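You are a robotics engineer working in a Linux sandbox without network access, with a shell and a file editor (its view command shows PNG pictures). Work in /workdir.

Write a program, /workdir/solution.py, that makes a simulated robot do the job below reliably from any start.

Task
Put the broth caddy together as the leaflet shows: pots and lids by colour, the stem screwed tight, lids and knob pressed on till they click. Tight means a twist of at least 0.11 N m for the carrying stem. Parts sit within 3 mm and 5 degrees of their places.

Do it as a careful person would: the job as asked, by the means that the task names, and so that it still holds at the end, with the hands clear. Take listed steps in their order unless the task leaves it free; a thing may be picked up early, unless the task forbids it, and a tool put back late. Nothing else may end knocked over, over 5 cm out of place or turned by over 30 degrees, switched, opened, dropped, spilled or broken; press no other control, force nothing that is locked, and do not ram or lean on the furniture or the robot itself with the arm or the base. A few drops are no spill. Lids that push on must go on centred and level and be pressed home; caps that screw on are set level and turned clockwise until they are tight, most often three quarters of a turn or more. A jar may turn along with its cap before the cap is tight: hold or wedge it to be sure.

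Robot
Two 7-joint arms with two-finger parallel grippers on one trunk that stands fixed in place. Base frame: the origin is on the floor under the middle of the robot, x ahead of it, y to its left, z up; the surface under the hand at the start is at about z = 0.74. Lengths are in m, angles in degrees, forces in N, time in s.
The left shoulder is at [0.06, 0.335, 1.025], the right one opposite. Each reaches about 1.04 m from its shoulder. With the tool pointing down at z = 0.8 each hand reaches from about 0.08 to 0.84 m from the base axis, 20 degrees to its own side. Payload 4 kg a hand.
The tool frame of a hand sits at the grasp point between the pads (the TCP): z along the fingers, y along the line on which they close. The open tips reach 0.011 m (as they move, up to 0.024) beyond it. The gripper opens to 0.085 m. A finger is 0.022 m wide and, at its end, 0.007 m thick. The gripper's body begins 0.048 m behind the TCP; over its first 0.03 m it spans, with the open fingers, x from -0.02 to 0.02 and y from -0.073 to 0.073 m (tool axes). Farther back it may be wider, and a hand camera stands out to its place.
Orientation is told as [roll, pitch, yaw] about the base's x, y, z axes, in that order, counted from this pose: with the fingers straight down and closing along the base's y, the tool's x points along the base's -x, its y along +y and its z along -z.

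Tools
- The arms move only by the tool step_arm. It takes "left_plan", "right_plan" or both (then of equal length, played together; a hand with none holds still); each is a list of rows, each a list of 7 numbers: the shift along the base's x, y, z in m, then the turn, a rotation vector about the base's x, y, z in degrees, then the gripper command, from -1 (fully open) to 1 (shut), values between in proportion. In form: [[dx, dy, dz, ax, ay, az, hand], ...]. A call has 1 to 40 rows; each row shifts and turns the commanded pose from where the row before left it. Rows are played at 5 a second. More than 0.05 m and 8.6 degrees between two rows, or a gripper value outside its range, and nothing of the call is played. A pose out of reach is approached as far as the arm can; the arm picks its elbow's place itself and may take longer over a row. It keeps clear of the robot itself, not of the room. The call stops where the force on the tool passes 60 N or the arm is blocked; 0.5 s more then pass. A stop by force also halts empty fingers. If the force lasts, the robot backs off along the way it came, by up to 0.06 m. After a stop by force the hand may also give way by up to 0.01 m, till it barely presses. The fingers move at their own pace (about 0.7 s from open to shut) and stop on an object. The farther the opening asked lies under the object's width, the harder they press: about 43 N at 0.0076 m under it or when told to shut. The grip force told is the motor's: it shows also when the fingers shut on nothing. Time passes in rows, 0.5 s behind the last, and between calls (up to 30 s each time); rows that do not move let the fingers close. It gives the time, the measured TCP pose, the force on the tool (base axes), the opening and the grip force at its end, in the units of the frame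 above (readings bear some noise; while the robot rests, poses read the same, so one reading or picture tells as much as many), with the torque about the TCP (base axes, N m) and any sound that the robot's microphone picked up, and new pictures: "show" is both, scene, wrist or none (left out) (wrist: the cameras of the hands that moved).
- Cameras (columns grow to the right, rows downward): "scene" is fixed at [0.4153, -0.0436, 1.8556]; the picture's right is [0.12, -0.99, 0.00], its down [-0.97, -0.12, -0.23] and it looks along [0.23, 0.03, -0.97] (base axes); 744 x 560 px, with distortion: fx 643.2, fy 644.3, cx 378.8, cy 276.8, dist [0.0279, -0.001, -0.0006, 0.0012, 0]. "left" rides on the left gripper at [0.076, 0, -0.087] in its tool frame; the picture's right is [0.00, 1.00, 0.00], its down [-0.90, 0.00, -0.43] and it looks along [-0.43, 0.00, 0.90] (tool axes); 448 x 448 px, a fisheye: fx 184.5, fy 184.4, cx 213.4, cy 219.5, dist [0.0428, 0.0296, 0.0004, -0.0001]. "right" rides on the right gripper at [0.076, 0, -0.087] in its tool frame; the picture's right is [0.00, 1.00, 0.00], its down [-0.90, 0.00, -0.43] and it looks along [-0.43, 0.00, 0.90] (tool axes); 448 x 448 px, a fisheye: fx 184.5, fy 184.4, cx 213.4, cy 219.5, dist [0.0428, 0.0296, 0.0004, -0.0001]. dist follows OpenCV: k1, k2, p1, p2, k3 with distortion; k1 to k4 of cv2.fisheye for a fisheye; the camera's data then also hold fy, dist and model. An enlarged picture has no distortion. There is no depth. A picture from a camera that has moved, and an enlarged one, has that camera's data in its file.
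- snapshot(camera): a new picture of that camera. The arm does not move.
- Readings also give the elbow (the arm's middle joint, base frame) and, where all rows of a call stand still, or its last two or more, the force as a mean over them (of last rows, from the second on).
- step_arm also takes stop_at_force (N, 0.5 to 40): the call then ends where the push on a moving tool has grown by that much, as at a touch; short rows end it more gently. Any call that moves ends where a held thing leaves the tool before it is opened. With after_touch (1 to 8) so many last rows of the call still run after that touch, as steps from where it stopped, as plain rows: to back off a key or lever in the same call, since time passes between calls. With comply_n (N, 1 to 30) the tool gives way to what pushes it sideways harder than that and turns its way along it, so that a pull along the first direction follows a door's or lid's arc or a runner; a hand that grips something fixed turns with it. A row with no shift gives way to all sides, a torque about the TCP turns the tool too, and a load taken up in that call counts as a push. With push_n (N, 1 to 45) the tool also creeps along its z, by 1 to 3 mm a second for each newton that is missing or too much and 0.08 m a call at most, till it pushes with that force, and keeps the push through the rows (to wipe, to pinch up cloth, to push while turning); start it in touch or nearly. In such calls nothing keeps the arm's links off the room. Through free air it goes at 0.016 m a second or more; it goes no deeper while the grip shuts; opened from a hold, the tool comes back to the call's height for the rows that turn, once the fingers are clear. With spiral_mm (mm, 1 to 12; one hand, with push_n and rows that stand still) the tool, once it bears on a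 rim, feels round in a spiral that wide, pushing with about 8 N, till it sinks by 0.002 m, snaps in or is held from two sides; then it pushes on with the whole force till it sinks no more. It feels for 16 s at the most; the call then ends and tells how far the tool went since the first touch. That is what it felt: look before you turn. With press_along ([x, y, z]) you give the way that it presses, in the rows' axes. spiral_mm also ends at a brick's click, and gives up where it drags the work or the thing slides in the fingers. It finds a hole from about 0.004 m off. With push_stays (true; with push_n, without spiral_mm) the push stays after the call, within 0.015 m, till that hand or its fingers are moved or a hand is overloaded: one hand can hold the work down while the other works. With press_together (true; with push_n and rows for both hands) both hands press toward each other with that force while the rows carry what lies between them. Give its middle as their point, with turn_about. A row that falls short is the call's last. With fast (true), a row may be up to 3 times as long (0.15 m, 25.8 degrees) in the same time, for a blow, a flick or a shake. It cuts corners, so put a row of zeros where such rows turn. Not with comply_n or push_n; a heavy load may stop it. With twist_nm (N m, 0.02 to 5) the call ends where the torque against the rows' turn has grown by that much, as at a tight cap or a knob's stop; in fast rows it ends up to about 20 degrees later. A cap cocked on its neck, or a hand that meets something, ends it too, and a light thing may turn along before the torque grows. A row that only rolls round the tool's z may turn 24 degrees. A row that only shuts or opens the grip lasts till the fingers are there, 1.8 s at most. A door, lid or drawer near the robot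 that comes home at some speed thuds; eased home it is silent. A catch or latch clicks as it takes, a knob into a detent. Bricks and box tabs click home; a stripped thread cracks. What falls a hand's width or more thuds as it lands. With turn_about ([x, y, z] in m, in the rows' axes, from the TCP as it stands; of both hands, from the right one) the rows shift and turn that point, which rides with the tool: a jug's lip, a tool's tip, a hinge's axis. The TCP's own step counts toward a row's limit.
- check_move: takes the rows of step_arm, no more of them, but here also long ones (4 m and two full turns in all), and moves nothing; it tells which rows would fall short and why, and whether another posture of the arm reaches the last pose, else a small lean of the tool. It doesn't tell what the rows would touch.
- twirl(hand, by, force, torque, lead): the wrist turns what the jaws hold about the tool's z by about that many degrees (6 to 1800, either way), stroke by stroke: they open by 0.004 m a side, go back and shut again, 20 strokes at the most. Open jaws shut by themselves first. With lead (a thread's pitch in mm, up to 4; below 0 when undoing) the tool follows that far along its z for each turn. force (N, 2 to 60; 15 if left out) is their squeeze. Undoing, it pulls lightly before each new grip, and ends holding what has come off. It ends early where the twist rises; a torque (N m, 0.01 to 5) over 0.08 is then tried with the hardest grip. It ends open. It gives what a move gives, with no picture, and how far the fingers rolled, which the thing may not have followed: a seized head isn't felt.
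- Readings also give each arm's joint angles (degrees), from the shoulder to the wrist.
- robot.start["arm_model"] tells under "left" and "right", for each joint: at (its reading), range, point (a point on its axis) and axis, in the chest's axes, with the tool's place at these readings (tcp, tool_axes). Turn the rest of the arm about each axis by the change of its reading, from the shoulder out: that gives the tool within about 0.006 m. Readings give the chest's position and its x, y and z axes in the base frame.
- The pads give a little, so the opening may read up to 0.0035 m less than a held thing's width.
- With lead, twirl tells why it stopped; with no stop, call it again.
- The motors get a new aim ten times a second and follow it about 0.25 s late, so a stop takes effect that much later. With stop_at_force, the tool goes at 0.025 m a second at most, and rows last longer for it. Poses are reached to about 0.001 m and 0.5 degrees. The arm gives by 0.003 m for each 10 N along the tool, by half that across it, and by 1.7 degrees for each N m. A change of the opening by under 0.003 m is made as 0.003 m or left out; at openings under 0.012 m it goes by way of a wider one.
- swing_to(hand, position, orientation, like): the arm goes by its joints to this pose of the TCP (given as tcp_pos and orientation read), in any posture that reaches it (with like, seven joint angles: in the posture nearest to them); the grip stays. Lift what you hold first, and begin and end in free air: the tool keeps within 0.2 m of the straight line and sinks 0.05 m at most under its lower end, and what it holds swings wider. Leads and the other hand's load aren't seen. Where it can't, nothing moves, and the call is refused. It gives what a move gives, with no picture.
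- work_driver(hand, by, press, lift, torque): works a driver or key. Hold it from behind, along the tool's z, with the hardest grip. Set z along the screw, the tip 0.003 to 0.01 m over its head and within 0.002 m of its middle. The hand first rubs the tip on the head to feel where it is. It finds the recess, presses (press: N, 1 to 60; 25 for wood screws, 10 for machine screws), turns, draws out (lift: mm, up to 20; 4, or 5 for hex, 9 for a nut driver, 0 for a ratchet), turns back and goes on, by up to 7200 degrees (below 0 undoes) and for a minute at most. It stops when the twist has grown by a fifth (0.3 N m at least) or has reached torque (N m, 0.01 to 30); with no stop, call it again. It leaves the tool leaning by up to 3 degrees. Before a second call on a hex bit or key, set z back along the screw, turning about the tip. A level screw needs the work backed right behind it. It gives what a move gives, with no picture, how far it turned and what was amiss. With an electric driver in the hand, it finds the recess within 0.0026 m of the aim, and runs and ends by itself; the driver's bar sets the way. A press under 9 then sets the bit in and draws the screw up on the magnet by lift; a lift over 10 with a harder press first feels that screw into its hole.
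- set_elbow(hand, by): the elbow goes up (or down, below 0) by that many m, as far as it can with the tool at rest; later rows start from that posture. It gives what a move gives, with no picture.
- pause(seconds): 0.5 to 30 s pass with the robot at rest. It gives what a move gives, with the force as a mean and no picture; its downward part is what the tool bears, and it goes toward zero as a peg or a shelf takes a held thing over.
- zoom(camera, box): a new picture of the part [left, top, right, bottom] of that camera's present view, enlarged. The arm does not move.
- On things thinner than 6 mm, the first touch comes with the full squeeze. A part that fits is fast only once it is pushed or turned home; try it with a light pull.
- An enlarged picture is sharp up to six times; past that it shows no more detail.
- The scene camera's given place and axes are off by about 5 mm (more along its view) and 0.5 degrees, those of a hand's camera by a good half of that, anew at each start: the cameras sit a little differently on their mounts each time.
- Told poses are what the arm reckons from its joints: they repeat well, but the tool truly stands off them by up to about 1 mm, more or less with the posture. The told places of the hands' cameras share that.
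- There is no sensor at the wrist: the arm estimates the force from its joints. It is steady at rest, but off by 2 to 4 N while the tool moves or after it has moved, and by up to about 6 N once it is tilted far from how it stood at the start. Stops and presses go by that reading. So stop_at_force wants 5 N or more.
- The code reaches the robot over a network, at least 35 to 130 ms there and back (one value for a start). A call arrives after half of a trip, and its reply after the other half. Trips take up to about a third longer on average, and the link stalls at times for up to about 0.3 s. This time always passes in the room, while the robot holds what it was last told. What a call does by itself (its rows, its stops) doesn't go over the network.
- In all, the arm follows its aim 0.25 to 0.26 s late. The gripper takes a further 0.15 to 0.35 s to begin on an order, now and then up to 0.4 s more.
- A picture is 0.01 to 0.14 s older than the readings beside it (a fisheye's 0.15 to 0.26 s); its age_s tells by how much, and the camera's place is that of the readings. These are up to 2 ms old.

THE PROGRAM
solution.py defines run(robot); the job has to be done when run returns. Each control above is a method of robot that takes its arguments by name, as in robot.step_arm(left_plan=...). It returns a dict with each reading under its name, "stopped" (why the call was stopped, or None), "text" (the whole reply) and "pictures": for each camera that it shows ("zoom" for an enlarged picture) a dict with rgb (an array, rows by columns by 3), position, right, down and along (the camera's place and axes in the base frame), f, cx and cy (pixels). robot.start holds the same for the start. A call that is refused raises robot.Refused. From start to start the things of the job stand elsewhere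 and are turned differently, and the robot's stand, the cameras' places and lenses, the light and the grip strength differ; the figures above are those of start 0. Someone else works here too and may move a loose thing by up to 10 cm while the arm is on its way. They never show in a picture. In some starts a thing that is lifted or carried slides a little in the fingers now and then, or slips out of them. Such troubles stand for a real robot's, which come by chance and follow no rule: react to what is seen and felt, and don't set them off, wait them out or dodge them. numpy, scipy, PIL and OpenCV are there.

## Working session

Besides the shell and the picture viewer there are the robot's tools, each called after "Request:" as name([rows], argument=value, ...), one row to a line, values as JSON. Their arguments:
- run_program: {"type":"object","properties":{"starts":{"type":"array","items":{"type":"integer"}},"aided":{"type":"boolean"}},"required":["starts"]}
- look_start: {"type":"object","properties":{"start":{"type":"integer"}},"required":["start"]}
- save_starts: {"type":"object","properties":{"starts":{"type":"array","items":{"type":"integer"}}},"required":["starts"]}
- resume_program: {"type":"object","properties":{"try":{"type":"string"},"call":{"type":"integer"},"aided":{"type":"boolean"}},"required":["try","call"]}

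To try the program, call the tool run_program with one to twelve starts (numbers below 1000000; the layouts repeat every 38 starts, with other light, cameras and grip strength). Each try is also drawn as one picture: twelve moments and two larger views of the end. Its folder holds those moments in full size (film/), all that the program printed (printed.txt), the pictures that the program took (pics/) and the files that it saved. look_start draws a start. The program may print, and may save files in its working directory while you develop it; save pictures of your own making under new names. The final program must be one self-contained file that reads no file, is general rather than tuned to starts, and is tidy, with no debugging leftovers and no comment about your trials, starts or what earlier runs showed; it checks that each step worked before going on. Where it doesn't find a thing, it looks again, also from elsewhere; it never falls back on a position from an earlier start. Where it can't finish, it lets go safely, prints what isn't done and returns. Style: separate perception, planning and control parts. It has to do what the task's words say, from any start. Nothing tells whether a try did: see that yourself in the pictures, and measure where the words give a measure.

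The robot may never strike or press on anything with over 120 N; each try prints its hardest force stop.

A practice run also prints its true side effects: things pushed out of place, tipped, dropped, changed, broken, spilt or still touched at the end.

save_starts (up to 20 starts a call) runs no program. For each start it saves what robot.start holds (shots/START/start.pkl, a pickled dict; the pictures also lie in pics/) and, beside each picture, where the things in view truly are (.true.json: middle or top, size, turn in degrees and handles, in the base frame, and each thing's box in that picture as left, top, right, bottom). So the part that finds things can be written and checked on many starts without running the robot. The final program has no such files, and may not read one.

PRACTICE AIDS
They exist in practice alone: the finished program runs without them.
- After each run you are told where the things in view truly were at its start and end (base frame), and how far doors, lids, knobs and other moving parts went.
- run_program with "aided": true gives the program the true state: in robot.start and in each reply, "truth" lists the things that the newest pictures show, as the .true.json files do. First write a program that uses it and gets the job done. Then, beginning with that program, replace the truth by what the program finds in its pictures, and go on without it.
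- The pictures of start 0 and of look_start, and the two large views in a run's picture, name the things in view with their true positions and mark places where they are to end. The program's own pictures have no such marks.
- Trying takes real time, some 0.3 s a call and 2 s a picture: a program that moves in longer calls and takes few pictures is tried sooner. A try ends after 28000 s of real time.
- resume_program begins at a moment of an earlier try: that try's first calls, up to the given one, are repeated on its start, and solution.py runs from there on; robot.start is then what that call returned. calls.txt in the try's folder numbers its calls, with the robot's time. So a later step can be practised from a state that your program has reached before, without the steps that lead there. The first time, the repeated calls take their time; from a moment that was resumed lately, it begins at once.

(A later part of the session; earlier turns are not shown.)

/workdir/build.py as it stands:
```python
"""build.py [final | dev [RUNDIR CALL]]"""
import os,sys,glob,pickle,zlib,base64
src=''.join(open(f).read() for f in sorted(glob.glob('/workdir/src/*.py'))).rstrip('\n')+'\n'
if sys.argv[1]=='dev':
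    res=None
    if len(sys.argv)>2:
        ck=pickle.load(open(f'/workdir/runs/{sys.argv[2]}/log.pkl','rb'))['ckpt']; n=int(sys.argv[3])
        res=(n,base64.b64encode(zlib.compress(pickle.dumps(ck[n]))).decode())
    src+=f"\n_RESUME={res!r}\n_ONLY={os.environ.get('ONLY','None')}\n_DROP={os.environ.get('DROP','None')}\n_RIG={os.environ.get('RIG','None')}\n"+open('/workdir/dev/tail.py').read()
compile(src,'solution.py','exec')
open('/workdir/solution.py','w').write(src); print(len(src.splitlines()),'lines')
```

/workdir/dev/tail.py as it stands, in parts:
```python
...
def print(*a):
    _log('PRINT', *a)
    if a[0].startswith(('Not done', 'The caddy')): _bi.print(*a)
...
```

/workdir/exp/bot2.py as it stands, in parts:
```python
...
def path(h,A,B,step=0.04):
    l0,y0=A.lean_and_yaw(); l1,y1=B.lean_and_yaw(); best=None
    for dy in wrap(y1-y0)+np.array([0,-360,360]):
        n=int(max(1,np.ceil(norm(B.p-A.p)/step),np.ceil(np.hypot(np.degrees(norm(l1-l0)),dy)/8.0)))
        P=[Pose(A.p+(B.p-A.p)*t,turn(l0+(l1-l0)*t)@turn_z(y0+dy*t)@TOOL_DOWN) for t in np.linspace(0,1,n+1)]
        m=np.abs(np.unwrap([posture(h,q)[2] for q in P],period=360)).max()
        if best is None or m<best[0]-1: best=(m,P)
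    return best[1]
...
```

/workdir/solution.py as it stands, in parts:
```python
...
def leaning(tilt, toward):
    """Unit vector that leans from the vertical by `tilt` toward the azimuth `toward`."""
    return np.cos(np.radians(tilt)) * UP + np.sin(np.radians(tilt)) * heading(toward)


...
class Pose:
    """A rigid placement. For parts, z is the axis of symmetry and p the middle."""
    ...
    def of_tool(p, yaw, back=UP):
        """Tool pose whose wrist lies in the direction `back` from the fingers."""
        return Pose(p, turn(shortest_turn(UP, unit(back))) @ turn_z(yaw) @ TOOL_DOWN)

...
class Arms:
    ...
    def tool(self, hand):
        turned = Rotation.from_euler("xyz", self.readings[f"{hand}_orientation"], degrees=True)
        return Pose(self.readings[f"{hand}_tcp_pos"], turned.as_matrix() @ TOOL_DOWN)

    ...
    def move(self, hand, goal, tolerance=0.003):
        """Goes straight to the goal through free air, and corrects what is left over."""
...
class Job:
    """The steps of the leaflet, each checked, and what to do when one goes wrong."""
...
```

```bash
cd /workdir && cat src/50_planning.py
```

```text
# ======================================================================================
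# Planning: reach, grasps and routes
# ======================================================================================

SHOULDERS = {hand: np.array([0.06, 0.335 * side, 1.025]) for hand, side in SIDES.items()}
UPPER_ARM, FOREARM, WRIST_TO_TCP = 0.4208, 0.3143, 0.31
WORKING_STRETCH = 0.718  # shoulder to wrist, where the hand touches things
UTMOST_STRETCH = 0.728
FINGER_ROOM = 0.016  # how much wider than a part the fingers are when they come
STANDOFF = 0.07  # how far from a part the hand stops to look at it
PARKED_JOINTS = (-38, 22, -30, 98, 12, 64, 93)
SPINS = np.array([turn_z(spin) for spin in range(0, 360, 10)])


def posture(hand, places, turns):
    """For tool poses: the arm's stretch, the wrist's bend, and its roll from mid range."""
    fingers = turns[..., 2]
    arm = places - WRIST_TO_TCP * fingers - SHOULDERS[hand]
    stretch = np.linalg.norm(arm, axis=-1, keepdims=True)
    along = arm / stretch
    up = unit(UP - along * along[..., 2:])
    elbow_way = unit(up + 0.27 * SIDES[hand] * np.cross(up, along))
    ahead = (UPPER_ARM ** 2 - FOREARM ** 2 + stretch ** 2) / (2 * stretch)
    elbow = ahead * along + np.sqrt(np.maximum(UPPER_ARM ** 2 - ahead ** 2, 0)) * elbow_way
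    x, y, z = np.moveaxis(np.einsum("...ji,...j->...i", turns, unit(arm - elbow)), -1, 0)
    return stretch[..., 0], np.degrees(np.arccos(z.clip(-1, 1))), np.degrees(np.arctan2(y, x))


def is_twisted(hand, tool, joints):
    """Whether the joints are wound far from the posture that the plans reckon with."""
    _, bend, roll = posture(hand, tool.p, tool.R)
    return abs(joints[0]) > 120 or (bend > 25 and abs(joints[6] + SIDES[hand] * roll) > 70)


def stacked(poses):
    return np.array([pose.p for pose in poses]), np.array([pose.R for pose in poses])


def stretch_of(hand, tool):
    return norm(tool.backed(WRIST_TO_TCP).p - SHOULDERS[hand])


def within_reach(hand, tool):
    """The pose, drawn level toward the shoulder as far as that is needed to reach it."""
    arm = tool.backed(WRIST_TO_TCP).p - SHOULDERS[hand]
    excess = norm(arm[:2]) - np.sqrt(UTMOST_STRETCH ** 2 - arm[2] ** 2)
    return tool.shifted(-max(excess, 0) * unit(arm * [1, 1, 0]))


def looking_at(hand, spot, height, yaw):
    """A pose above a spot, leaning back as far as it has to for the arm to get there."""
    toward = azimuth(SHOULDERS[hand] - [*spot[:2], 0])
    for tilt in range(0, 25, 2):
        pose = Pose.of_tool([*spot[:2], height], yaw, leaning(tilt, toward))
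        if stretch_of(hand, pose) < WORKING_STRETCH:
            break
    return within_reach(hand, pose)


def parking(hand):
    return Pose.of_tool([0.46, 0.44 * SIDES[hand], 0.97], 90 * SIDES[hand])


def sweep(hand, start, goal):
    """Closely spaced poses from start to goal, within reach and the way round the wrist can go."""
    (lean, yaw), (end_lean, end_yaw) = start.lean_and_yaw(), goal.lean_and_yaw()

    def between(yawing):
        turning = np.hypot(np.degrees(norm(end_lean - lean)), yawing)
        count = int(max(norm(goal.p - start.p) / 0.01, turning / 2)) + 2
        poses = [Pose(start.p + t * (goal.p - start.p),
                      turn(lean + t * (end_lean - lean)) @ turn_z(yaw + t * yawing) @ TOOL_DOWN)
                 for t in np.linspace(0, 1, count)]
        return [within_reach(hand, pose) for pose in poses]

    def most_roll(poses):
        return np.abs(np.unwrap(posture(hand, *stacked(poses))[2], period=360)).max()

    short = wrap(end_yaw - yaw)
    if abs(short) < 15:
        return between(short)
    return min(between(short), between(short - 360 * np.sign(short)), key=most_roll)


@dataclass
class Grasp:
    """A part between the fingers; `held` is its pose in the tool frame."""

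    part: Part
    held: Pose
    width: float
    cost: float

    @property
    def opening(self):
        return self.width + FINGER_ROOM


def grasps_of(part, most_slant, least_depth=0.0):
    """Grasps across the part's axis, the straight and deep ones first."""
    grasps = []
    slants = [slant for slant in np.arange(-172.5, 181, 7.5) if abs(slant) <= most_slant]
    for rank, (width, height, depths) in enumerate(part.kind.grips):
        for slant, depth in itertools.product(slants, depths):
            axis = leaning(180 - slant, 0)
            crossing = UP * (tip_reach(width) - depth)
            held = Pose.of_part(crossing + axis * (part.shape.height / 2 - height), axis)
            clear = hand_gap(width + 0.004, held.to_world(part.shape.skin)) > 0.0012
            if clear and depth >= least_depth:
                cost = (slant / 25) ** 2 + 4 * (1 - depth / depths[0]) ** 2 + rank
                grasps.append(Grasp(part, held, width, cost))
    return sorted(grasps, key=lambda grasp: grasp.cost)


@dataclass
class Stance:
    """A tool pose at which the hand works, and how much speaks against it."""

    tool: Pose
    cost: float


def turning_costs(turns, now):
    return np.sqrt(np.maximum(3 - np.sum(turns * now.R, axis=(1, 2)), 0)) / 2


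@dataclass
class Room:
    """What a hand has to keep clear of."""

    cloud: np.ndarray
    floor: float
    back_wall: float

    def awkwardness(self, hand, places, turns, openings):
        """For tool poses, what posture, floor and back wall hold against them; inf if barred."""
        stretch, bend, roll = posture(hand, places, turns)
        corners = np.concatenate([hand_corners(opening) for opening in openings])
        low = places[:, 2] + np.min(turns[:, 2] @ corners.T, axis=1)
        outward = np.array([1, 0, -0.5])  # the leaflet behind the parts leans back
        overhang = ((places - TABLE_Z * UP) @ outward - self.back_wall
                    + np.max(outward @ turns @ corners.T, axis=1))
        wrists = places - WRIST_TO_TCP * turns[:, :, 2]
        lean = np.degrees(np.arccos(-turns[:, 2, 2].clip(-1, 1)))
        from_arms = np.min([np.hypot(*(wrists - at).T[:2]) for at in SHOULDERS.values()], axis=0)
        possible = ((stretch < WORKING_STRETCH) & (bend > 25) & (bend < 112) & (lean < 62)
                    & (np.abs(roll) < 155) & (low > self.floor + 0.002) & (overhang < 0.025)
                    & (wrists[:, 1] * SIDES[hand] > -0.2) & (wrists[:, 0] > 0.15)
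                    & (from_arms > 0.25) & (stretch > 0.3))
        cramped = (wrists[:, 0] < 0.25) | (stretch < 0.36)
        strain = ((lean / 40) ** 2 + (roll / 150) ** 4 + ramp(stretch, 0.69, 0.72) ** 2
                  + ramp(stretch, 0.5, 0.36) + 2 * ramp(bend, 45, 25) + ramp(bend, 95, 112)
                  + 10 * cramped)
        closeness = (6 * ramp(overhang, -0.005, 0.025) ** 2 + ramp(low - self.floor, 0.004, 0.002)
                     + 10 * ((low < BOARD_Z + 0.002) & (places[:, 0] > BOARDS_FROM_X)))
        return np.where(possible, strain + closeness, np.inf)

    def best_stance(self, hand, places, turns, openings, costs=0.0, bound=np.inf):
        """The best of these tool poses for a hand with these openings, if it beats the bound."""
        costs = costs + self.awkwardness(hand, places, turns, openings)
        best = None
        for i in np.argsort(costs, kind="stable"):
            if costs[i] >= bound:
                break
            tool = Pose(places[i], turns[i])
            gap = hand_gap(max(openings), tool.to_local(self.cloud))
            cost = costs[i] + 8 * ramp(gap, 0.014, 0.002) ** 2
            if gap > 0.002 and cost < bound:
                best, bound = Stance(tool, cost), cost
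        return best

    def best_hold(self, hand, grasp, pose, now=None, bound=np.inf):
        """The best tool pose that has the part at this pose, turned anyhow about its own axis.

        `now` is the tool's present pose, if it is better not to turn far from that.
        """
        tool, spins = grasp.held.inverse(), pose.R @ SPINS
        places, turns = pose.p + spins @ tool.p, spins @ tool.R
        costs = 0.0 if now is None else turning_costs(turns, now)
        return self.best_stance(hand, places, turns, (grasp.width, grasp.opening), costs, bound)

    def best_touch(self, hand, point, now):
        """The best tool pose that has the shut finger tips on a point."""
        toward = azimuth(SHOULDERS[hand] - point)
        turns = np.array([Pose.of_tool(point, yaw, leaning(lean, toward)).R
                          for lean in range(0, 29, 4) for yaw in range(0, 360, 15)])
        places = point + UP * np.max(-turns[:, 2] @ hand_corners(SHUT).T, axis=1)[:, None]
        places[:, :2] -= tip_reach(SHUT) * turns[:, :2, 2]
        return self.best_stance(hand, places, turns, (SHUT,), turning_costs(turns, now))


@dataclass
class Transfer:
    """How one hand takes a part from where it lies to `goal`; to its seat if that is None."""

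    hand: str
    grasp: Grasp
    pick: Pose
    place: Pose
    goal: Pose
    cost: float


class Planner:
    """Works out from the scene where the hands have to be; it moves nothing."""

    def __init__(self, scene):
        self.scene = scene

    def room(self, part, floor):
        wall = max(self.scene.back_wall, self.scene.caddy.p[0] + CADDY_RADIUS)
        if part.pose is not None:
            wall = max(wall, part.pose.to_world(part.shape.skin)[:, 0].max())
        return Room(self.scene.cloud(but=part), floor, wall)

    def route(self, hand, start, goal, load=None):
        """Legs of poses from start to goal: up, across above everything, and down."""
        if level_distance(start.p, goal.p) < 0.025 and start.apart(goal)[1] < 15:
            return [sweep(hand, start, goal)]
        underside = hand_corners(0.03)
        if load:
            underside = np.concatenate([underside, load.held.to_world(load.part.shape.skin)])
        top = np.max(self.scene.cloud()[:, 2], initial=BOARD_Z + POT.height) + 0.025
        across = [pose.raised(max(0.0, top - pose.to_world(underside)[:, 2].min()))
                  for pose in sweep(hand, start, goal)]
        return [sweep(hand, start, across[0]), [within_reach(hand, pose) for pose in across],
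                sweep(hand, across[-1], goal)]

    # ---- carrying parts

    def transfer(self, part, tools):
        """Straight to the part's seat if that can be done, else to a better start on the strip.

        `tools` are the present poses of the hands. Gives None if no hand can get at the part.
        """
        kind, tilt = part.kind, part.pose.tilt
        if tilt <= kind.direct_tilt:
            hands = [self.screwing_hand()] if part.shape is STEM else list(SIDES)
            grasps = [grasp for grasp in grasps_of(part, kind.grip_slant, 0.005)
                      if grasp.width == kind.grips[0][0]]
            goals = {hand: [self.scene.seat(part)] for hand in hands}
            best = self.cheapest(part, grasps, goals, CADDY_TOP_Z, tools)
            if best:
                best.goal = None
                return best
        grasps = grasps_of(part, 180)
        for new_tilt in kind.drop_tilts:
            if tilt - 110 < new_tilt < tilt + 20:
                goals = {hand: self.free_places(part, hand, new_tilt) for hand in SIDES}
                best = self.cheapest(part, grasps, goals, TABLE_Z, tools)
                if best:
                    return best
        return None

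    def cheapest(self, part, grasps, goals, floor, tools):
        """The best transfer with one of these grasps to one of each hand's goals, or None."""
        here, there = self.room(part, part.floor), self.room(part, floor)
        best, bound = None, np.inf
        for grasp, hand in itertools.product(grasps, goals):
            spent = grasp.cost + 2 * ramp(part.pose.p[1] * SIDES[hand], 0.05, -0.1)
            if spent >= bound:
                continue
            pick = here.best_hold(hand, grasp, part.pose, tools[hand], bound - spent)
            for goal in goals[hand] if pick else ():
                place = there.best_hold(hand, grasp, goal, None, bound - spent - pick.cost)
                if place:
                    bound = spent + pick.cost + place.cost
                    best = Transfer(hand, grasp, pick.tool, place.tool, goal, bound)
        return best

    def free_places(self, part, hand, tilt):
        """Poses on the free strip at this tilt, clear of everything else."""
        side, cloud = SIDES[hand], self.scene.cloud(but=part)
        axis = leaning(tilt, 70 * side)
        height = TABLE_Z + part.shape.depth_below_middle(axis)
        poses = [Pose.of_part([FREE_STRIP_X, y * side, height], axis)
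                 for y in (-0.08, 0.0, 0.08, 0.16, 0.24)]
        return [pose for pose in poses if np.hypot(*(cloud - pose.p).T[:2]).min() > 0.07][:3]

    def seating(self, hand, grasp, seat, now):
        """The tool pose that has the held part on its seat."""
        stance = self.room(grasp.part, CADDY_TOP_Z).best_hold(hand, grasp, seat, now)
        if stance is None:
            raise Setback("it can't be put in as it sits in the fingers")
        return stance.tool

    def putting_down(self, hand, grasp):
        """A tool pose and a part pose to set the load on the strip, as upright as can be."""
        room = self.room(grasp.part, TABLE_Z)
        for tilt in (*grasp.part.kind.drop_tilts, 30, 60, 120):
            for goal in self.free_places(grasp.part, hand, tilt):
                stance = room.best_hold(hand, grasp, goal)
                if stance:
                    return stance.tool, goal
        raise Setback("there is no room to put it down")

    def nudging(self, part, hand, now):
        """A tool pose beside a part and a way to push it: from the caddy, else to the strip."""
        middle, skin = part.pose.p, part.pose.to_world(part.shape.skin)
        at_caddy = level_distance(middle, self.scene.caddy.p) < CADDY_RADIUS + 0.04
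        wanted = azimuth(middle - self.scene.caddy.p if at_caddy else [FREE_STRIP_X - middle[0], 0])
        room = self.room(part, part.floor)
        room.cloud = np.concatenate([room.cloud, skin])
        for swing, rise in itertools.product((0, 40, -40, 80, -80), (-0.004, 0.006)):
            way = heading(wanted + swing)
            behind = middle - (np.max((middle - skin) @ way) + 0.016) * way
            stance = room.best_touch(hand, behind + rise * UP, now)
            if stance:
                return stance.tool, way
        raise Setback("no hand can get at it")

    # ---- screwing

    def screwing_hand(self):
        above = Pose.of_tool(self.scene.caddy.p, 0)
        return min(SIDES, key=lambda hand: stretch_of(hand, above))

    def caddy_pull(self):
        """How far the caddy has to come toward the robot for the wrist to stand above its stud."""
        stem, hand = self.scene.stem, self.screwing_hand()
        upright = self.scene.seat(stem) @ grasps_of(stem, 0)[0].held.inverse()
        for pull in np.arange(0, 0.15, 0.002):
            if stretch_of(hand, upright.shifted([-pull, 0, 0])) < WORKING_STRETCH - 0.001:
                break
        return pull

    def pulling(self, hand, now):
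        """A tool pose that has the shut finger tips in the caddy's nearest hole."""
        caddy = self.scene.caddy
        hole = min(caddy.to_world(RINGS), key=lambda middle: middle[0])
        room = Room(self.scene.cloud(caddy=False), TABLE_Z, caddy.p[0] + CADDY_RADIUS)
        stance = room.best_touch(hand, hole - 0.012 * UP, now)
        if stance is None:
            raise Setback("the finger tips can't get into the caddy")
        return stance.tool

    def bracing(self, hand, screwing):
        """Where shut fingers can hold the caddy down, clear of the other hand as that turns."""
        caddy = self.scene.caddy
        swept = revolved([(norm(np.abs(box[:, :2]).max(axis=0)) - 0.005, z)
                          for box in hand_boxes(0.04)
                          for z in np.arange(box[0, 2], box[1, 2] + 0.005, 0.012)])
        cloud = np.concatenate([self.scene.cloud(but=self.scene.stem, caddy=False),
                                screwing.to_world(swept)])
        tips, tools = hand_corners(SHUT), []
        for gap, lean, swing, yaw in itertools.product(range(5), (28, 36, 44), (-30, 0, 30),
                                                       range(0, 360, 30)):
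            outward = azimuth(caddy.R[:, 0]) + 72 * gap + 36
            tool = Pose.of_tool(np.zeros(3), yaw, leaning(lean, outward + swing))
            corners = tool.to_world(tips[tips[:, 2] > 0.02])
            contact = corners[corners[:, 2] < corners[:, 2].min() + 0.0005].mean(axis=0)
            tools.append(tool.shifted(caddy.p + 0.09 * heading(outward) - contact))
        places, turns = stacked(tools)
        off_side = 4 * ramp(-turns[:, 1, 2] * SIDES[hand], 0.4, -0.2)
        room = Room(cloud, CADDY_TOP_Z - 0.007, caddy.p[0] + CADDY_RADIUS)
        stance = room.best_stance(hand, places, turns, (SHUT,), off_side)
        if stance is None:
            raise Setback("the other hand can't get at the caddy to hold it")
        return stance.tool
```

```bash
cd /workdir && cat src/60_control.py src/40_scene.py
```

```text
# ======================================================================================
# Control
# ======================================================================================

ROW_SHIFT, ROW_TURN, ROWS_IN_A_CALL = 0.045, 8.4, 40
TOUCH, BUMP = 7, 12  # newtons: an intended touch, and something in the way


def thinned(poses):
    """Leaves out as many of the closely spaced poses as the limits of a row allow."""
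    kept = [poses[0]]
    for pose, following in zip(poses[1:], poses[2:]):
        distance, turning = kept[-1].apart(following)
        if distance > ROW_SHIFT or turning > ROW_TURN:
            kept.append(pose)
    return kept + [poses[-1]]


class Arms:
    """Moves the two arms and keeps their latest readings."""

    def __init__(self, robot):
        self.robot = robot
        self.readings = dict(robot.start)
        self.openings = {hand: OPEN for hand in SIDES}
        self.loads = {hand: None for hand in SIDES}
        self.clicks = 0

    def tool(self, hand):
        turned = Rotation.from_euler("xyz", self.readings[f"{hand}_orientation"], degrees=True)
        return Pose(self.readings[f"{hand}_tcp_pos"], turned.as_matrix() @ TOOL_DOWN)

    def width(self, hand):
        return self.readings[f"{hand}_width"]

    def joints(self, hand):
        return self.readings[f"{hand}_joint angles"]

    def call(self, control, **arguments):
        try:
            reply = getattr(self.robot, control)(**arguments)
        except self.robot.Refused as refusal:
            raise Setback(f"the robot refused: {refusal}") from refusal
        self.readings.update(reply)
        sounds = " ".join(line for line in reply["text"].splitlines() if line.startswith("heard"))
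        self.clicks += "snap" in sounds or "click" in sounds
        return reply

    def play(self, hand, poses, **guards):
        """Takes the tool through the poses, a row for each; gives why it stopped early, if so."""
        fingers = 1 - 2 * self.openings[hand] / OPEN
        rows = [np.r_[b.p - a.p, np.degrees(turn_of(b.R @ a.R.T)), fingers].tolist()
                for a, b in zip(poses, poses[1:])]
        stopped = None
        for first in range(0, len(rows), ROWS_IN_A_CALL):
            plan = {f"{hand}_plan": rows[first:first + ROWS_IN_A_CALL]}
            stopped = self.call("step_arm", **plan, **guards)["stopped"]
            load = self.loads[hand]
            if load and self.width(hand) < load.width / 2:
                self.loads[hand] = None
                load.part.last_place = (load.part.last_place + 3 * self.tool(hand).p) / 4
                raise Setback("it slipped out of the fingers")
            if stopped:
                break
        return stopped

    def follow(self, hand, legs):
        """Moves through free air, with a moment's rest after each leg so that no corner is cut."""
        legs = [thinned(leg) + leg[-1:] for leg in legs if len(leg) > 2 or leg is legs[-1]]
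        stopped = self.play(hand, [self.tool(hand)] + [pose for leg in legs for pose in leg[1:]])
        if stopped or norm(self.readings[f"{hand}_ft_force"]) > 1.3 * BUMP:
            self.play(hand, sweep(hand, self.tool(hand), self.tool(hand).raised(0.05)))
            raise Setback("the hand met something on its way")

    def move(self, hand, goal, tolerance=0.003):
        """Goes straight to the goal through free air, and corrects what is left over."""
        end = within_reach(hand, goal)
        for _ in range(3):
            distance, turning = self.tool(hand).apart(end)
            if distance < tolerance and turning < 500 * tolerance:
                return
            self.follow(hand, [sweep(hand, self.tool(hand), goal)])
        distance, turning = self.tool(hand).apart(end)
        if distance > 0.006 or turning > 4:
            raise Setback("the arm can't get there")

    def swing(self, hand, goal, joints):
        """Goes to the goal by the joints, into a posture like this one, if there is a way."""
        turned = Rotation.from_matrix(goal.R @ TOOL_DOWN).as_euler("xyz", degrees=True)
        with contextlib.suppress(Setback):
            self.call("swing_to", hand=hand, position=goal.p.tolist(),
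                      orientation=turned.tolist(), like=list(joints))

    def line_up(self, hand, goal):
        """Brings the tool exactly over the goal, at its present height."""
        for _ in range(3):
            above = Pose([*goal.p[:2], self.tool(hand).p[2]], goal.R)
            distance, turning = self.tool(hand).apart(above)
            if distance > 0.00035 or turning > 0.7:
                self.follow(hand, [sweep(hand, self.tool(hand), above)])

    def feel(self, hand, goal, force):
        """Goes slowly straight to the goal; true if it met this force on the way."""
        poses = sweep(hand, self.tool(hand), goal)
        return bool(self.play(hand, poses + poses[-1:], stop_at_force=force))

    def press(self, hand, force, rows=4, **options):
        """Pushes straight down with this force, which stays on until the next move or press."""
        standing = [self.tool(hand)] * (rows + 1)
        self.play(hand, standing, push_n=force, press_along=[0, 0, -1], **options)

    def ease(self, hand):
        self.press(hand, 1)

    def fingers(self, hand, opening):
        self.openings[hand] = opening
        self.play(hand, [self.tool(hand)] * 2)

    def twirl(self, hand, degrees, **options):
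        """Turns what is between the fingers; gives why that stopped early, or an empty text."""
        reply = self.call("twirl", hand=hand, by=degrees, **options)
        self.openings[hand] = self.width(hand)
        return reply["stopped"] or ""


# ======================================================================================
# Perception: what is known of the scene, and how the hand cameras keep it up to date
# ======================================================================================


class Part:
    """One of the twelve parts, and what is known of it."""

    def __init__(self, kind, colour):
        self.kind, self.shape, self.colour = KINDS[kind], KINDS[kind].shape, colour
        self.name = kind if colour == "black" else f"{colour} {kind}"
        self.pose = None  # where it lies loose; None while that isn't known
        self.last_place = None
        self.astray = False  # it fell or went missing, and may lie anywhere and anyhow
        self.mirages = []  # places where it seemed to be, and was not
        self.on_caddy = False
        self.done = False
        self.goes = self.setbacks = 0

    @property
    def nearest_x(self):
        """How near to the robot it may lie; stem and knob would fall right through the gap."""
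        if not self.astray:
            return INNER_X
        return GAP_FROM_X if self.shape in (POT, LID) else TABLE_FROM_X

    @property
    def floor(self):
        """The level of the surface round the part; one that leans is taken to lean on a board."""
        foot = lowest_point(self.shape, self.pose)
        flat = self.pose.p[0] < BOARDS_FROM_X or self.kind.rests_flat(self.pose)
        return TABLE_Z if flat and foot < (TABLE_Z + BOARD_Z) / 2 else max(BOARD_Z, foot - 0.003)


class Scene:
    """The caddy and its parts."""

    def __init__(self):
        self.caddy = None
        self.ring_of = {}
        self.back_wall = 0.0  # nothing is known of the room beyond the farthest part
        self.stem, self.knob = Part("stem", "black"), Part("knob", "black")
        self.pots = {colour: Part("pot", colour) for colour in COLOURS}
        self.lids = {colour: Part("lid", colour) for colour in COLOURS}
        self.steps = [[self.stem], [*self.pots.values()], [*self.lids.values()], [self.knob]]
        self.parts = [part for step in self.steps for part in step]

    def seat(self, part):
        """The pose that a part has when it is home."""
        foot = RINGS[self.ring_of[part.colour]] if part.colour in COLOURS else np.zeros(3)
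        return self.caddy @ Pose(foot + UP * (part.kind.seat_height + part.shape.height / 2))

    def solids(self, but=None):
        """The (shape, pose) of each part whose place is known."""
        return [(part.shape, self.seat(part) if part.on_caddy else part.pose) for part in self.parts
                if part is not but and (part.on_caddy or part.pose is not None)]

    def round_about(self, spot, part):
        """The solids that may hide some of a part near this spot."""
        body = CADDY_BODY, self.caddy.raised(-CADDY_BODY.height / 2)
        return [(shape, pose) for shape, pose in [*self.solids(but=part), body]
                if level_distance(pose.p, spot) < shape.radius + 0.14]

    def cloud(self, but=None, caddy=True):
        """Points on the surfaces of everything that a hand must keep clear of."""
        clouds = [pose.to_world(shape.skin) for shape, pose in self.solids(but)]
        if caddy and self.caddy is not None:
            clouds.append(self.caddy.to_world(CADDY_SKIN))
        return np.concatenate(clouds + [np.zeros((0, 3))])

    def levels(self, spot):
        """The heights of the surfaces on which a part may rest near this spot."""
        if spot[0] < TABLE_FROM_X:
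            return [GAP_Z, TABLE_Z]
        if level_distance(spot, self.caddy.p) > CADDY_RADIUS + 0.02:
            return [TABLE_Z, BOARD_Z]
        tops = {self.seat(part).p[2] + part.shape.height / 2 for part in self.parts
                if part.on_caddy and part.colour in COLOURS}
        return [TABLE_Z, HOLE_Z, CADDY_TOP_Z, *tops]

    def is_taken(self, spot, part):
        """Whether what shows at this spot is known to be something other than the part."""
        if spot[0] < part.nearest_x:
            return True
        if part.astray:
            places = [(mirage, 0.03) for mirage in part.mirages]
        else:
            places = [(pose.p, shape.radius + 0.008) for shape, pose in self.solids(but=part)]
            places.append((self.caddy.p, CADDY_RADIUS))
        return any(level_distance(spot, middle) < radius for middle, radius in places)

    def next_part(self):
        """The part to work on; within a step, one that keeps giving trouble waits for the rest."""
        for step in self.steps:
            waiting = [part for part in step if not part.done]
            if waiting:
                return min(waiting, key=lambda part: (part.setbacks // 3, not part.astray))
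        return None


class Eyes:
    """The two hand cameras."""

    def __init__(self, robot, arms, scene):
        self.robot, self.arms, self.scene = robot, arms, scene
        self.mounts = {hand: Pose(np.zeros(3)) for hand in SIDES}
        self.casts, self.lenses, self.brackets = {}, {}, {}

    # ---- pictures

    def view(self, hand, picture):
        hands = [(self.arms.tool(side), hand_boxes(self.arms.width(side))) for side in SIDES]
        return View(picture, self.mounts[hand], hands, self.casts[hand])

    def wide(self, hand):
        picture = self.robot.snapshot(camera=hand)["pictures"][hand]
        if hand not in self.casts:
            self.casts[hand], self.lenses[hand] = colour_cast(picture), Lens(picture)
            self.brackets[hand] = self.arms.tool(hand).inverse() @ told_camera(picture)
        return self.view(hand, picture)

    def close(self, hand, middle, radius):
        """An enlarged view of a ball round this point."""
        camera = self.arms.tool(hand) @ self.brackets[hand] @ self.mounts[hand]
        facing = Pose.of_part(middle, middle - camera.p)
        rim = facing.to_world(radius * ring_directions(1.0, 0.2)[0])
        pixels = self.lenses[hand].pixels(camera.to_local(rim)).clip(0, PICTURE_SIZE)
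        box = [int(edge) for edge in (*pixels.min(axis=0), *pixels.max(axis=0))]
        try:
            return self.view(hand, self.robot.zoom(camera=hand, box=box)["pictures"]["zoom"])
        except self.robot.Refused as refusal:
            raise Setback("the place is out of the camera's view") from refusal

    def hiders(self, hand, but=None):
        """The solids that may stand between a camera and the caddy."""
        tool, load = self.arms.tool(hand), self.arms.loads[hand]
        near_by = [(shape, pose) for shape, pose in self.scene.solids(but)
                   if level_distance(pose.p, tool.p) < 0.25]
        return near_by + ([(load.part.shape, tool @ load.held)] if load else [])

    # ---- the caddy

    def find_caddy(self, hand):
        """Searches the whole view for the caddy and reads the colours of its rings."""
        scene, view = self.scene, self.wide(hand)
        guess = search_caddy(view, any(pot.on_caddy for pot in scene.pots.values()))
        if view.outline(CADDY, guess)[1] < 0.8:
            return False
        view = self.close(hand, guess.p, CADDY_RADIUS)
        matches = ring_colours(view, guess)
        rings, colours = linear_sum_assignment(matches, maximize=True)
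        before = scene.caddy, scene.ring_of
        scene.caddy = guess
        scene.ring_of = {COLOURS[colour]: ring for ring, colour in zip(rings, colours)}
        if np.sort(matches[rings, colours])[1] > 0.3 and self.track_caddy(hand, view):
            return True
        scene.caddy, scene.ring_of = before
        return False

    def track_caddy(self, hand, view=None):
        """Measures the caddy anew; false if it is no longer where it was."""
        scene, hiders = self.scene, self.hiders(hand)
        view = view or self.close(hand, scene.caddy.p, CADDY_RADIUS)
        fit = fit_pose(view, CADDY, scene.caddy, standing_on_table, hiders, (0.008,) + FIT_PASSES)
        if fit.support < FAIR_SUPPORT or fit.visible < 0.12:
            return False
        matches = ring_colours(view, fit.pose, hiders)
        for colour, ring in scene.ring_of.items():
            lead = matches[ring].max() - matches[ring, COLOURS.index(colour)]
            if lead > 0.6 and COLOURS[matches[ring].argmax()] != "white":
                return False
        scene.caddy = Pose([*fit.pose.p[:2], CADDY_TOP_Z], turn_z(azimuth(fit.pose.R[:, 0])))
        return True

    def sight_caddy(self, hand):
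        """One sighting for solve_mount, or None."""
        view = self.close(hand, self.scene.caddy.p, CADDY_RADIUS + 0.008)
        found = search_caddy(view)
        fifths = round((azimuth(self.scene.caddy.R[:, 0]) - azimuth(found.R[:, 0])) / 72)
        guess = found @ Pose(np.zeros(3), turn_z(72 * fifths))
        fit = fit_pose(view, CADDY, guess, others=self.hiders(hand))
        return (view.told, view.camera.inverse() @ fit.pose) if fit.support > 0.75 else None

    # ---- loose parts

    def likely_places(self, view, part):
        """Up to three places where a wide view shows something like the part, the best first."""
        scene = self.scene
        spots = [spot for spot in tinted_spots(view, part) if not scene.is_taken(spot, part)]
        guesses = []
        for spot in spots[:8 if part.astray or part.colour in ("white", "black") else 3]:
            others = scene.round_about(spot, part)
            guesses += guess_poses(view, part, spot, scene.levels(spot), others)[:1]
        places = []
        for score, pose in sorted(guesses, key=lambda guess: -guess[0]):
            new = all(norm(pose.p - place) > 0.02 for place in places)
            if score >= 0.35 and new and not scene.is_taken(pose.p, part):
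                places.append(pose.p)
        return places[:3]

    def find_parts(self, hand, parts):
        """Searches the whole view for these parts, the boldly coloured ones first."""
        view = self.wide(hand)
        if any(part.astray for part in parts):
            view.discount(self.scene.solids(), self.scene.caddy)
        for part in sorted(parts, key=lambda part: {"white": 1, "black": 2}.get(part.colour, 0)):
            for place in self.likely_places(view, part):
                if self.track_part(hand, part, place):
                    break

    def track_part(self, hand, part, spot):
        """Measures a loose part near this spot; its pose is None if it isn't there.

        A weak match doesn't count at the table's edge, nor if a part that is astray looked
        otherwise a moment before.
        """
        scene, before = self.scene, part.pose
        view = self.close(hand, spot, part.shape.reach + 0.02)
        others = scene.round_about(spot, part)
        if part.astray:
            view.discount(others, scene.caddy)
        fit = search_part(view, part, spot, scene.levels(spot), others)
        found = fit is not None and not scene.is_taken(fit.pose.p, part)
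        second_look = part.astray and before is not None
        if found and fit.support < CLEAR_SUPPORT:
            changed = second_look and not alike(fit.pose, before, 0.008, 20)
            found = fit.pose.p[0] > INNER_X and not changed
        part.pose = fit.pose if found else None
        if found and (second_look or not part.astray):
            part.last_place = part.pose.p
        elif second_look:
            part.mirages.append(before.p)
        return found

    def recheck_near(self, hand, spot, but):
        """Measures anew the loose parts in plain view round a spot; gives those that are gone."""
        view, gone = self.wide(hand), []
        for part in self.scene.parts:
            if part is but or part.pose is None or norm(part.pose.p - spot) > 0.2:
                continue
            others = self.scene.round_about(part.pose.p, part)
            in_view = view.outline(part.shape, part.pose, others)[1] > 0.7
            if in_view and not self.track_part(hand, part, part.pose.p):
                gone.append(part)
        return gone

    # ---- parts in the hand and on the caddy

    def measure_load(self, hand):
        """Measures how the part sits between the fingers now."""
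        tool, load = self.arms.tool(hand), self.arms.loads[hand]
        view = self.close(hand, (tool @ load.held).p, load.part.shape.reach + 0.012)
        fit = search_held(view, load.part, tool, load.held)
        if fit.support > 0.5:
            load.held = tool.inverse() @ fit.pose
        return fit.support > 0.5

    def measure_seat(self, hand, part):
        """Where exactly the part has to go, seen from just above that place."""
        scene = self.scene
        if part.shape is not LID:
            if not self.track_caddy(hand):
                raise Setback("the caddy has moved")
            return scene.seat(part)
        pot = scene.pots[part.colour]
        standing = scene.seat(pot)
        view = self.close(hand, standing.p + UP * POT.height / 2, 0.04)
        fit = fit_pose(view, POT_MOUTH, standing, near(standing, 0.001, 0.3),
                       self.hiders(hand, but=pot), FIT_PASSES[2:])
        shift = (fit.pose.p - standing.p) * [1, 1, 0]
        if fit.support < 0.4 or norm(shift) > 0.004:
            pot.done = False
            raise Setback("its pot is not where it was")
        return scene.seat(part).shifted(shift)

    def is_home(self, hand, part):
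        """Whether the part shows at its place on the caddy."""
        seat = self.scene.seat(part)
        view = self.close(hand, seat.p, part.shape.reach + 0.015)
        shape = POT_MOUTH if part.shape is POT else part.shape
        fit = fit_pose(view, shape, seat, near(seat, 0.003, 2.0), self.hiders(hand, but=part))
        if part.shape is POT:
            shows = fit.support > 0.4 and not end_for_end(view, fit.pose)
        else:
            shows = fit.support > 0.55
        off = fit.pose.p - seat.p
        return shows and norm(off[:2]) < 0.006 and abs(off[2]) < 0.003 and fit.pose.tilt < 5
```

```bash
cd /workdir && cp solution.py final_v023.py && cp -r src src_v023 && cp solution.py /tmp/base.py && cat >> solution.py <<'E'


def run(robot):
    job = Job(robot)
    arms = job.arms
    def show(tag):
        r = robot.snapshot(camera="right")
        for t in r.get("truth", []) if isinstance(r.get("truth"), list) else [r.get("truth")]:
            if "knob" in str(t) or "leaflet" in str(t): print(tag, str(t)[:400])
    print(arms.tool("right").p)
    show(0)
    for k, (p, yaw, tilt, toward) in enumerate([((0.74, -0.50, 0.92), -90, 15, -150), ((0.80, -0.50, 0.84), -90, 40, -135), ((0.84, -0.46, 0.82), -90, 50, -125), ((0.84, -0.46, 0.82), -135, 50, -125)]):
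        try:
            arms.move("right", Pose.of_tool(p, yaw, leaning(tilt, toward)))
        except Setback as s:
            print(s)
        print(arms.tool("right").p)
        show(k + 1)
E
sed -n 370,379p runs/023_start157/calls.txt
```

```text
370 784.0 s step_arm
371 784.1 s zoom
372 787.0 s step_arm
373 790.0 s step_arm
374 791.7 s step_arm
375 793.5 s step_arm
376 796.0 s step_arm
377 799.6 s step_arm
378 799.8 s snapshot
379 818.5 s zoom
```

Request:
resume_program(try="023_start157", call=377, aided=true)

```text
start 157: the program ran to its end; ended at 808 s after 9 calls; force stops 0; side effects: none; picture: runs/024_start157/film.png
truly, at the start (base frame, m): broth caddy middle [0.64, -0.11, 0.759], turned -90.0 degrees; red broth pot middle [0.66, 0.102, 0.777], turned -90.0 degrees; yellow broth pot middle [0.528, 0.288, 0.777], turned 158.0 degrees; green broth pot middle [0.737, 0.17, 0.777], turned -149.0 degrees; blue broth pot middle [0.647, 0.247, 0.777], turned 76.0 degrees; white broth pot middle [0.506, 0.076, 0.774], turned -91.0 degrees; carrying stem middle [0.739, 0.05, 0.76], turned -117.0 degrees; carrying knob middle [0.772, -0.43, 0.76], turned 75.0 degrees; red pot lid middle [0.568, -0.424, 0.76], turned 31.0 degrees; yellow pot lid middle [0.795, -0.22, 0.752], turned 60.0 degrees; green pot lid middle [0.663, -0.283, 0.76], turned -50.0 degrees; blue pot lid middle [0.679, -0.445, 0.76], turned 4.0 degrees; white pot lid middle [0.569, -0.278, 0.76], turned -67.0 degrees; pot board middle [0.68, 0.162, 0.744], turned -90.0 degrees; lid board middle [0.68, -0.382, 0.744], turned -90.0 degrees
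truly, at the end (base frame, m): broth caddy middle [0.642, -0.111, 0.759], turned -91.0 degrees; red broth pot middle [0.588, -0.149, 0.773], turned 26.0 degrees; yellow broth pot middle [0.662, -0.174, 0.773], turned 159.0 degrees; green broth pot middle [0.708, -0.111, 0.773], turned 165.0 degrees; blue broth pot middle [0.664, -0.047, 0.773], turned -162.0 degrees; white broth pot middle [0.589, -0.07, 0.773], turned 107.0 degrees; carrying stem middle [0.642, -0.111, 0.811], turned 11.0 degrees; carrying knob middle [-0.01, -0.181, 0.065], turned -16.0 degrees; red pot lid middle [0.588, -0.149, 0.808], turned 31.0 degrees; yellow pot lid middle [0.662, -0.174, 0.808], turned 60.0 degrees; green pot lid middle [0.708, -0.111, 0.808], turned -51.0 degrees; blue pot lid middle [0.664, -0.047, 0.808], turned 23.0 degrees; white pot lid middle [0.589, -0.07, 0.808], turned -140.0 degrees; lid board middle [0.68, -0.382, 0.744], turned -90.0 degrees; broth cube pack middle [0.56, 0.61, 0.749], turned -6.0 degrees; brown mailer right inner wall middle [0.407, 0.666, 0.741], turned to 0.0 degrees (shut 90.0, open 0.0)
truly, parts that move: brown mailer right lid wing turns from 90 (shut) to 0 (open) degrees: 0 at the start, 0 to 0 on the way, 0 at the end; brown mailer right inner wall turns from 90 (shut) to 0 (open) degrees: 0 at the start, 0 to 0 on the way, 0 at the end; brown mailer right wall top turns from 90 (shut) to 0 (open) degrees: 0 at the start, 0 to 0 on the way, 0 at the end
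[ 0.7177 -0.2936  0.9612]
0 {'name': 'carrying knob', 'centre': [-0.01, -0.181, 0.065], 'size': [0.038, 0.038, 0.024], 'yaw': -16.0, 'tilt': 90, 'foot_top_z': [0.042, 0.087]}
0 {'name': 'broth caddy leaflet', 'centre': [0.95, -0.11, 0.873], 'size': [0.42, 0.193, 0.265], 'yaw': -90.0, 'tilt': 0, 'foot_top_z': [0.74, 1.005]}
[ 0.7401 -0.5004  0.9198]
1 {'name': 'carrying knob', 'centre': [-0.01, -0.181, 0.065], 'size': [0.038, 0.038, 0.024], 'yaw': -16.0, 'tilt': 90, 'foot_top_z': [0.042, 0.087]}
[ 0.7999 -0.5     0.8399]
2 {'name': 'carrying knob', 'centre': [-0.01, -0.181, 0.065], 'size': [0.038, 0.038, 0.024], 'yaw': -16.0, 'tilt': 90, 'foot_top_z': [0.042, 0.087]}
[ 0.8399 -0.4593  0.8198]
3 {'name': 'carrying knob', 'centre': [-0.01, -0.181, 0.065], 'size': [0.038, 0.038, 0.024], 'yaw': -16.0, 'tilt': 90, 'foot_top_z': [0.042, 0.087]}
[ 0.8399 -0.4603  0.8208]
4 {'name': 'carrying knob', 'centre': [-0.01, -0.181, 0.065], 'size': [0.038, 0.038, 0.024], 'yaw': -16.0, 'tilt': 90, 'foot_top_z': [0.042, 0.087]}
```

```bash
cd /workdir && python build.py final && cmp solution.py final_v023.py && python - <<'E'
import glob,re,collections,os
tot=collections.Counter(); per=collections.defaultdict(lambda:[0,0,0])
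kinds=collections.Counter()
for d in sorted(glob.glob('runs/0*_start*')):
    r=os.path.basename(d)[:3]
    try: src=open(d+'/solution.py').read(); txt=open(d+'/printed.txt').read()
    except Exception: continue
    m=re.search(r'^DROP\s*=\s*(.*)$',src,re.M); g=re.search(r'^RIG\s*=\s*(.*)$',src,re.M)
    tag=(m.group(1) if m else '')+'|'+(g.group(1) if g else '')
    sl=re.findall(r'(\w+): it slipped out',txt)
    per[(r,tag[:50])][0]+=1; per[(r,tag[:50])][1]+=len(sl); per[(r,tag[:50])][2]+=('Not done' in txt)
    if 'dict' not in tag:
        kinds.update(sl)
        if 'Not done' in txt: print(d, [l for l in txt.splitlines() if 'Not done' in l][-1][:100], sl)
for k,v in per.items(): print(k,v)
print(kinds)
E
```

```text
2106 lines
runs/010_start2 [329] Not done: white lid, blue lid, green lid, yellow lid, red lid, knob []
runs/010_start21 [357] Not done: white lid, blue lid, green lid, yellow lid, red lid, knob ['stem']
runs/010_start32 [435] Not done: blue pot, white lid, blue lid, green lid, yellow lid, red lid, knob ['pot']
runs/011_start0 Not done: green pot, white lid, blue lid, green lid, yellow lid, red lid, knob []
runs/011_start13 Not done: green pot, white lid, blue lid, green lid, yellow lid, red lid, knob []
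runs/011_start16 Not done: green pot, white lid, blue lid, green lid, yellow lid, red lid, knob []
runs/013_start23 Not done: blue pot, blue lid, knob []
runs/015_start30 Not done: green pot, white lid, blue lid, green lid, yellow lid, red lid, knob []
runs/015_start35 Not done: stem, white pot, blue pot, green pot, yellow pot, red pot, white lid, blue lid, green lid, []
runs/016_start39 Not done: white pot, white lid, blue lid, green lid, yellow lid, red lid, knob []
runs/019_start105 Not done: stem, white pot, blue pot, green pot, yellow pot, red pot, white lid, blue lid, green lid, []
runs/021_start101 Not done: white pot, blue pot, green pot, yellow pot, red pot, white lid, blue lid, green lid, yello []
runs/021_start105 Not done: white pot, blue pot, green pot, yellow pot, red pot, white lid, blue lid, green lid, yello []
runs/021_start108 Not done: white pot, blue pot, green pot, yellow pot, red pot, white lid, blue lid, green lid, yello []
runs/021_start110 Not done: white pot, blue pot, green pot, yellow pot, red pot, white lid, blue lid, green lid, yello []
runs/023_start157 Not done: knob ['pot', 'knob']
('003', '|') [1, 0, 0]
('004', '|') [1, 0, 0]
('005', '|') [1, 0, 0]
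('006', '|') [1, 0, 0]
('007', '|') [2, 0, 0]
('008', '|') [10, 0, 0]
('009', '|') [1, 0, 0]
('010', '|') [3, 2, 3]
('011', '|') [8, 0, 3]
('012', '|') [12, 0, 0]
('013', '|') [4, 0, 1]
('014', '|') [1, 0, 0]
('015', '|') [11, 0, 2]
('016', '|') [12, 0, 1]
('017', '|') [1, 0, 0]
('018', '|') [4, 0, 0]
('019', '|') [12, 5, 1]
('020', '|') [4, 0, 0]
('021', '|') [4, 0, 4]
('022', '|') [12, 0, 0]
('023', '|') [12, 4, 1]
('024', '|') [1, 0, 0]
Counter({'pot': 4, 'stem': 3, 'lid': 3, 'knob': 1})
```

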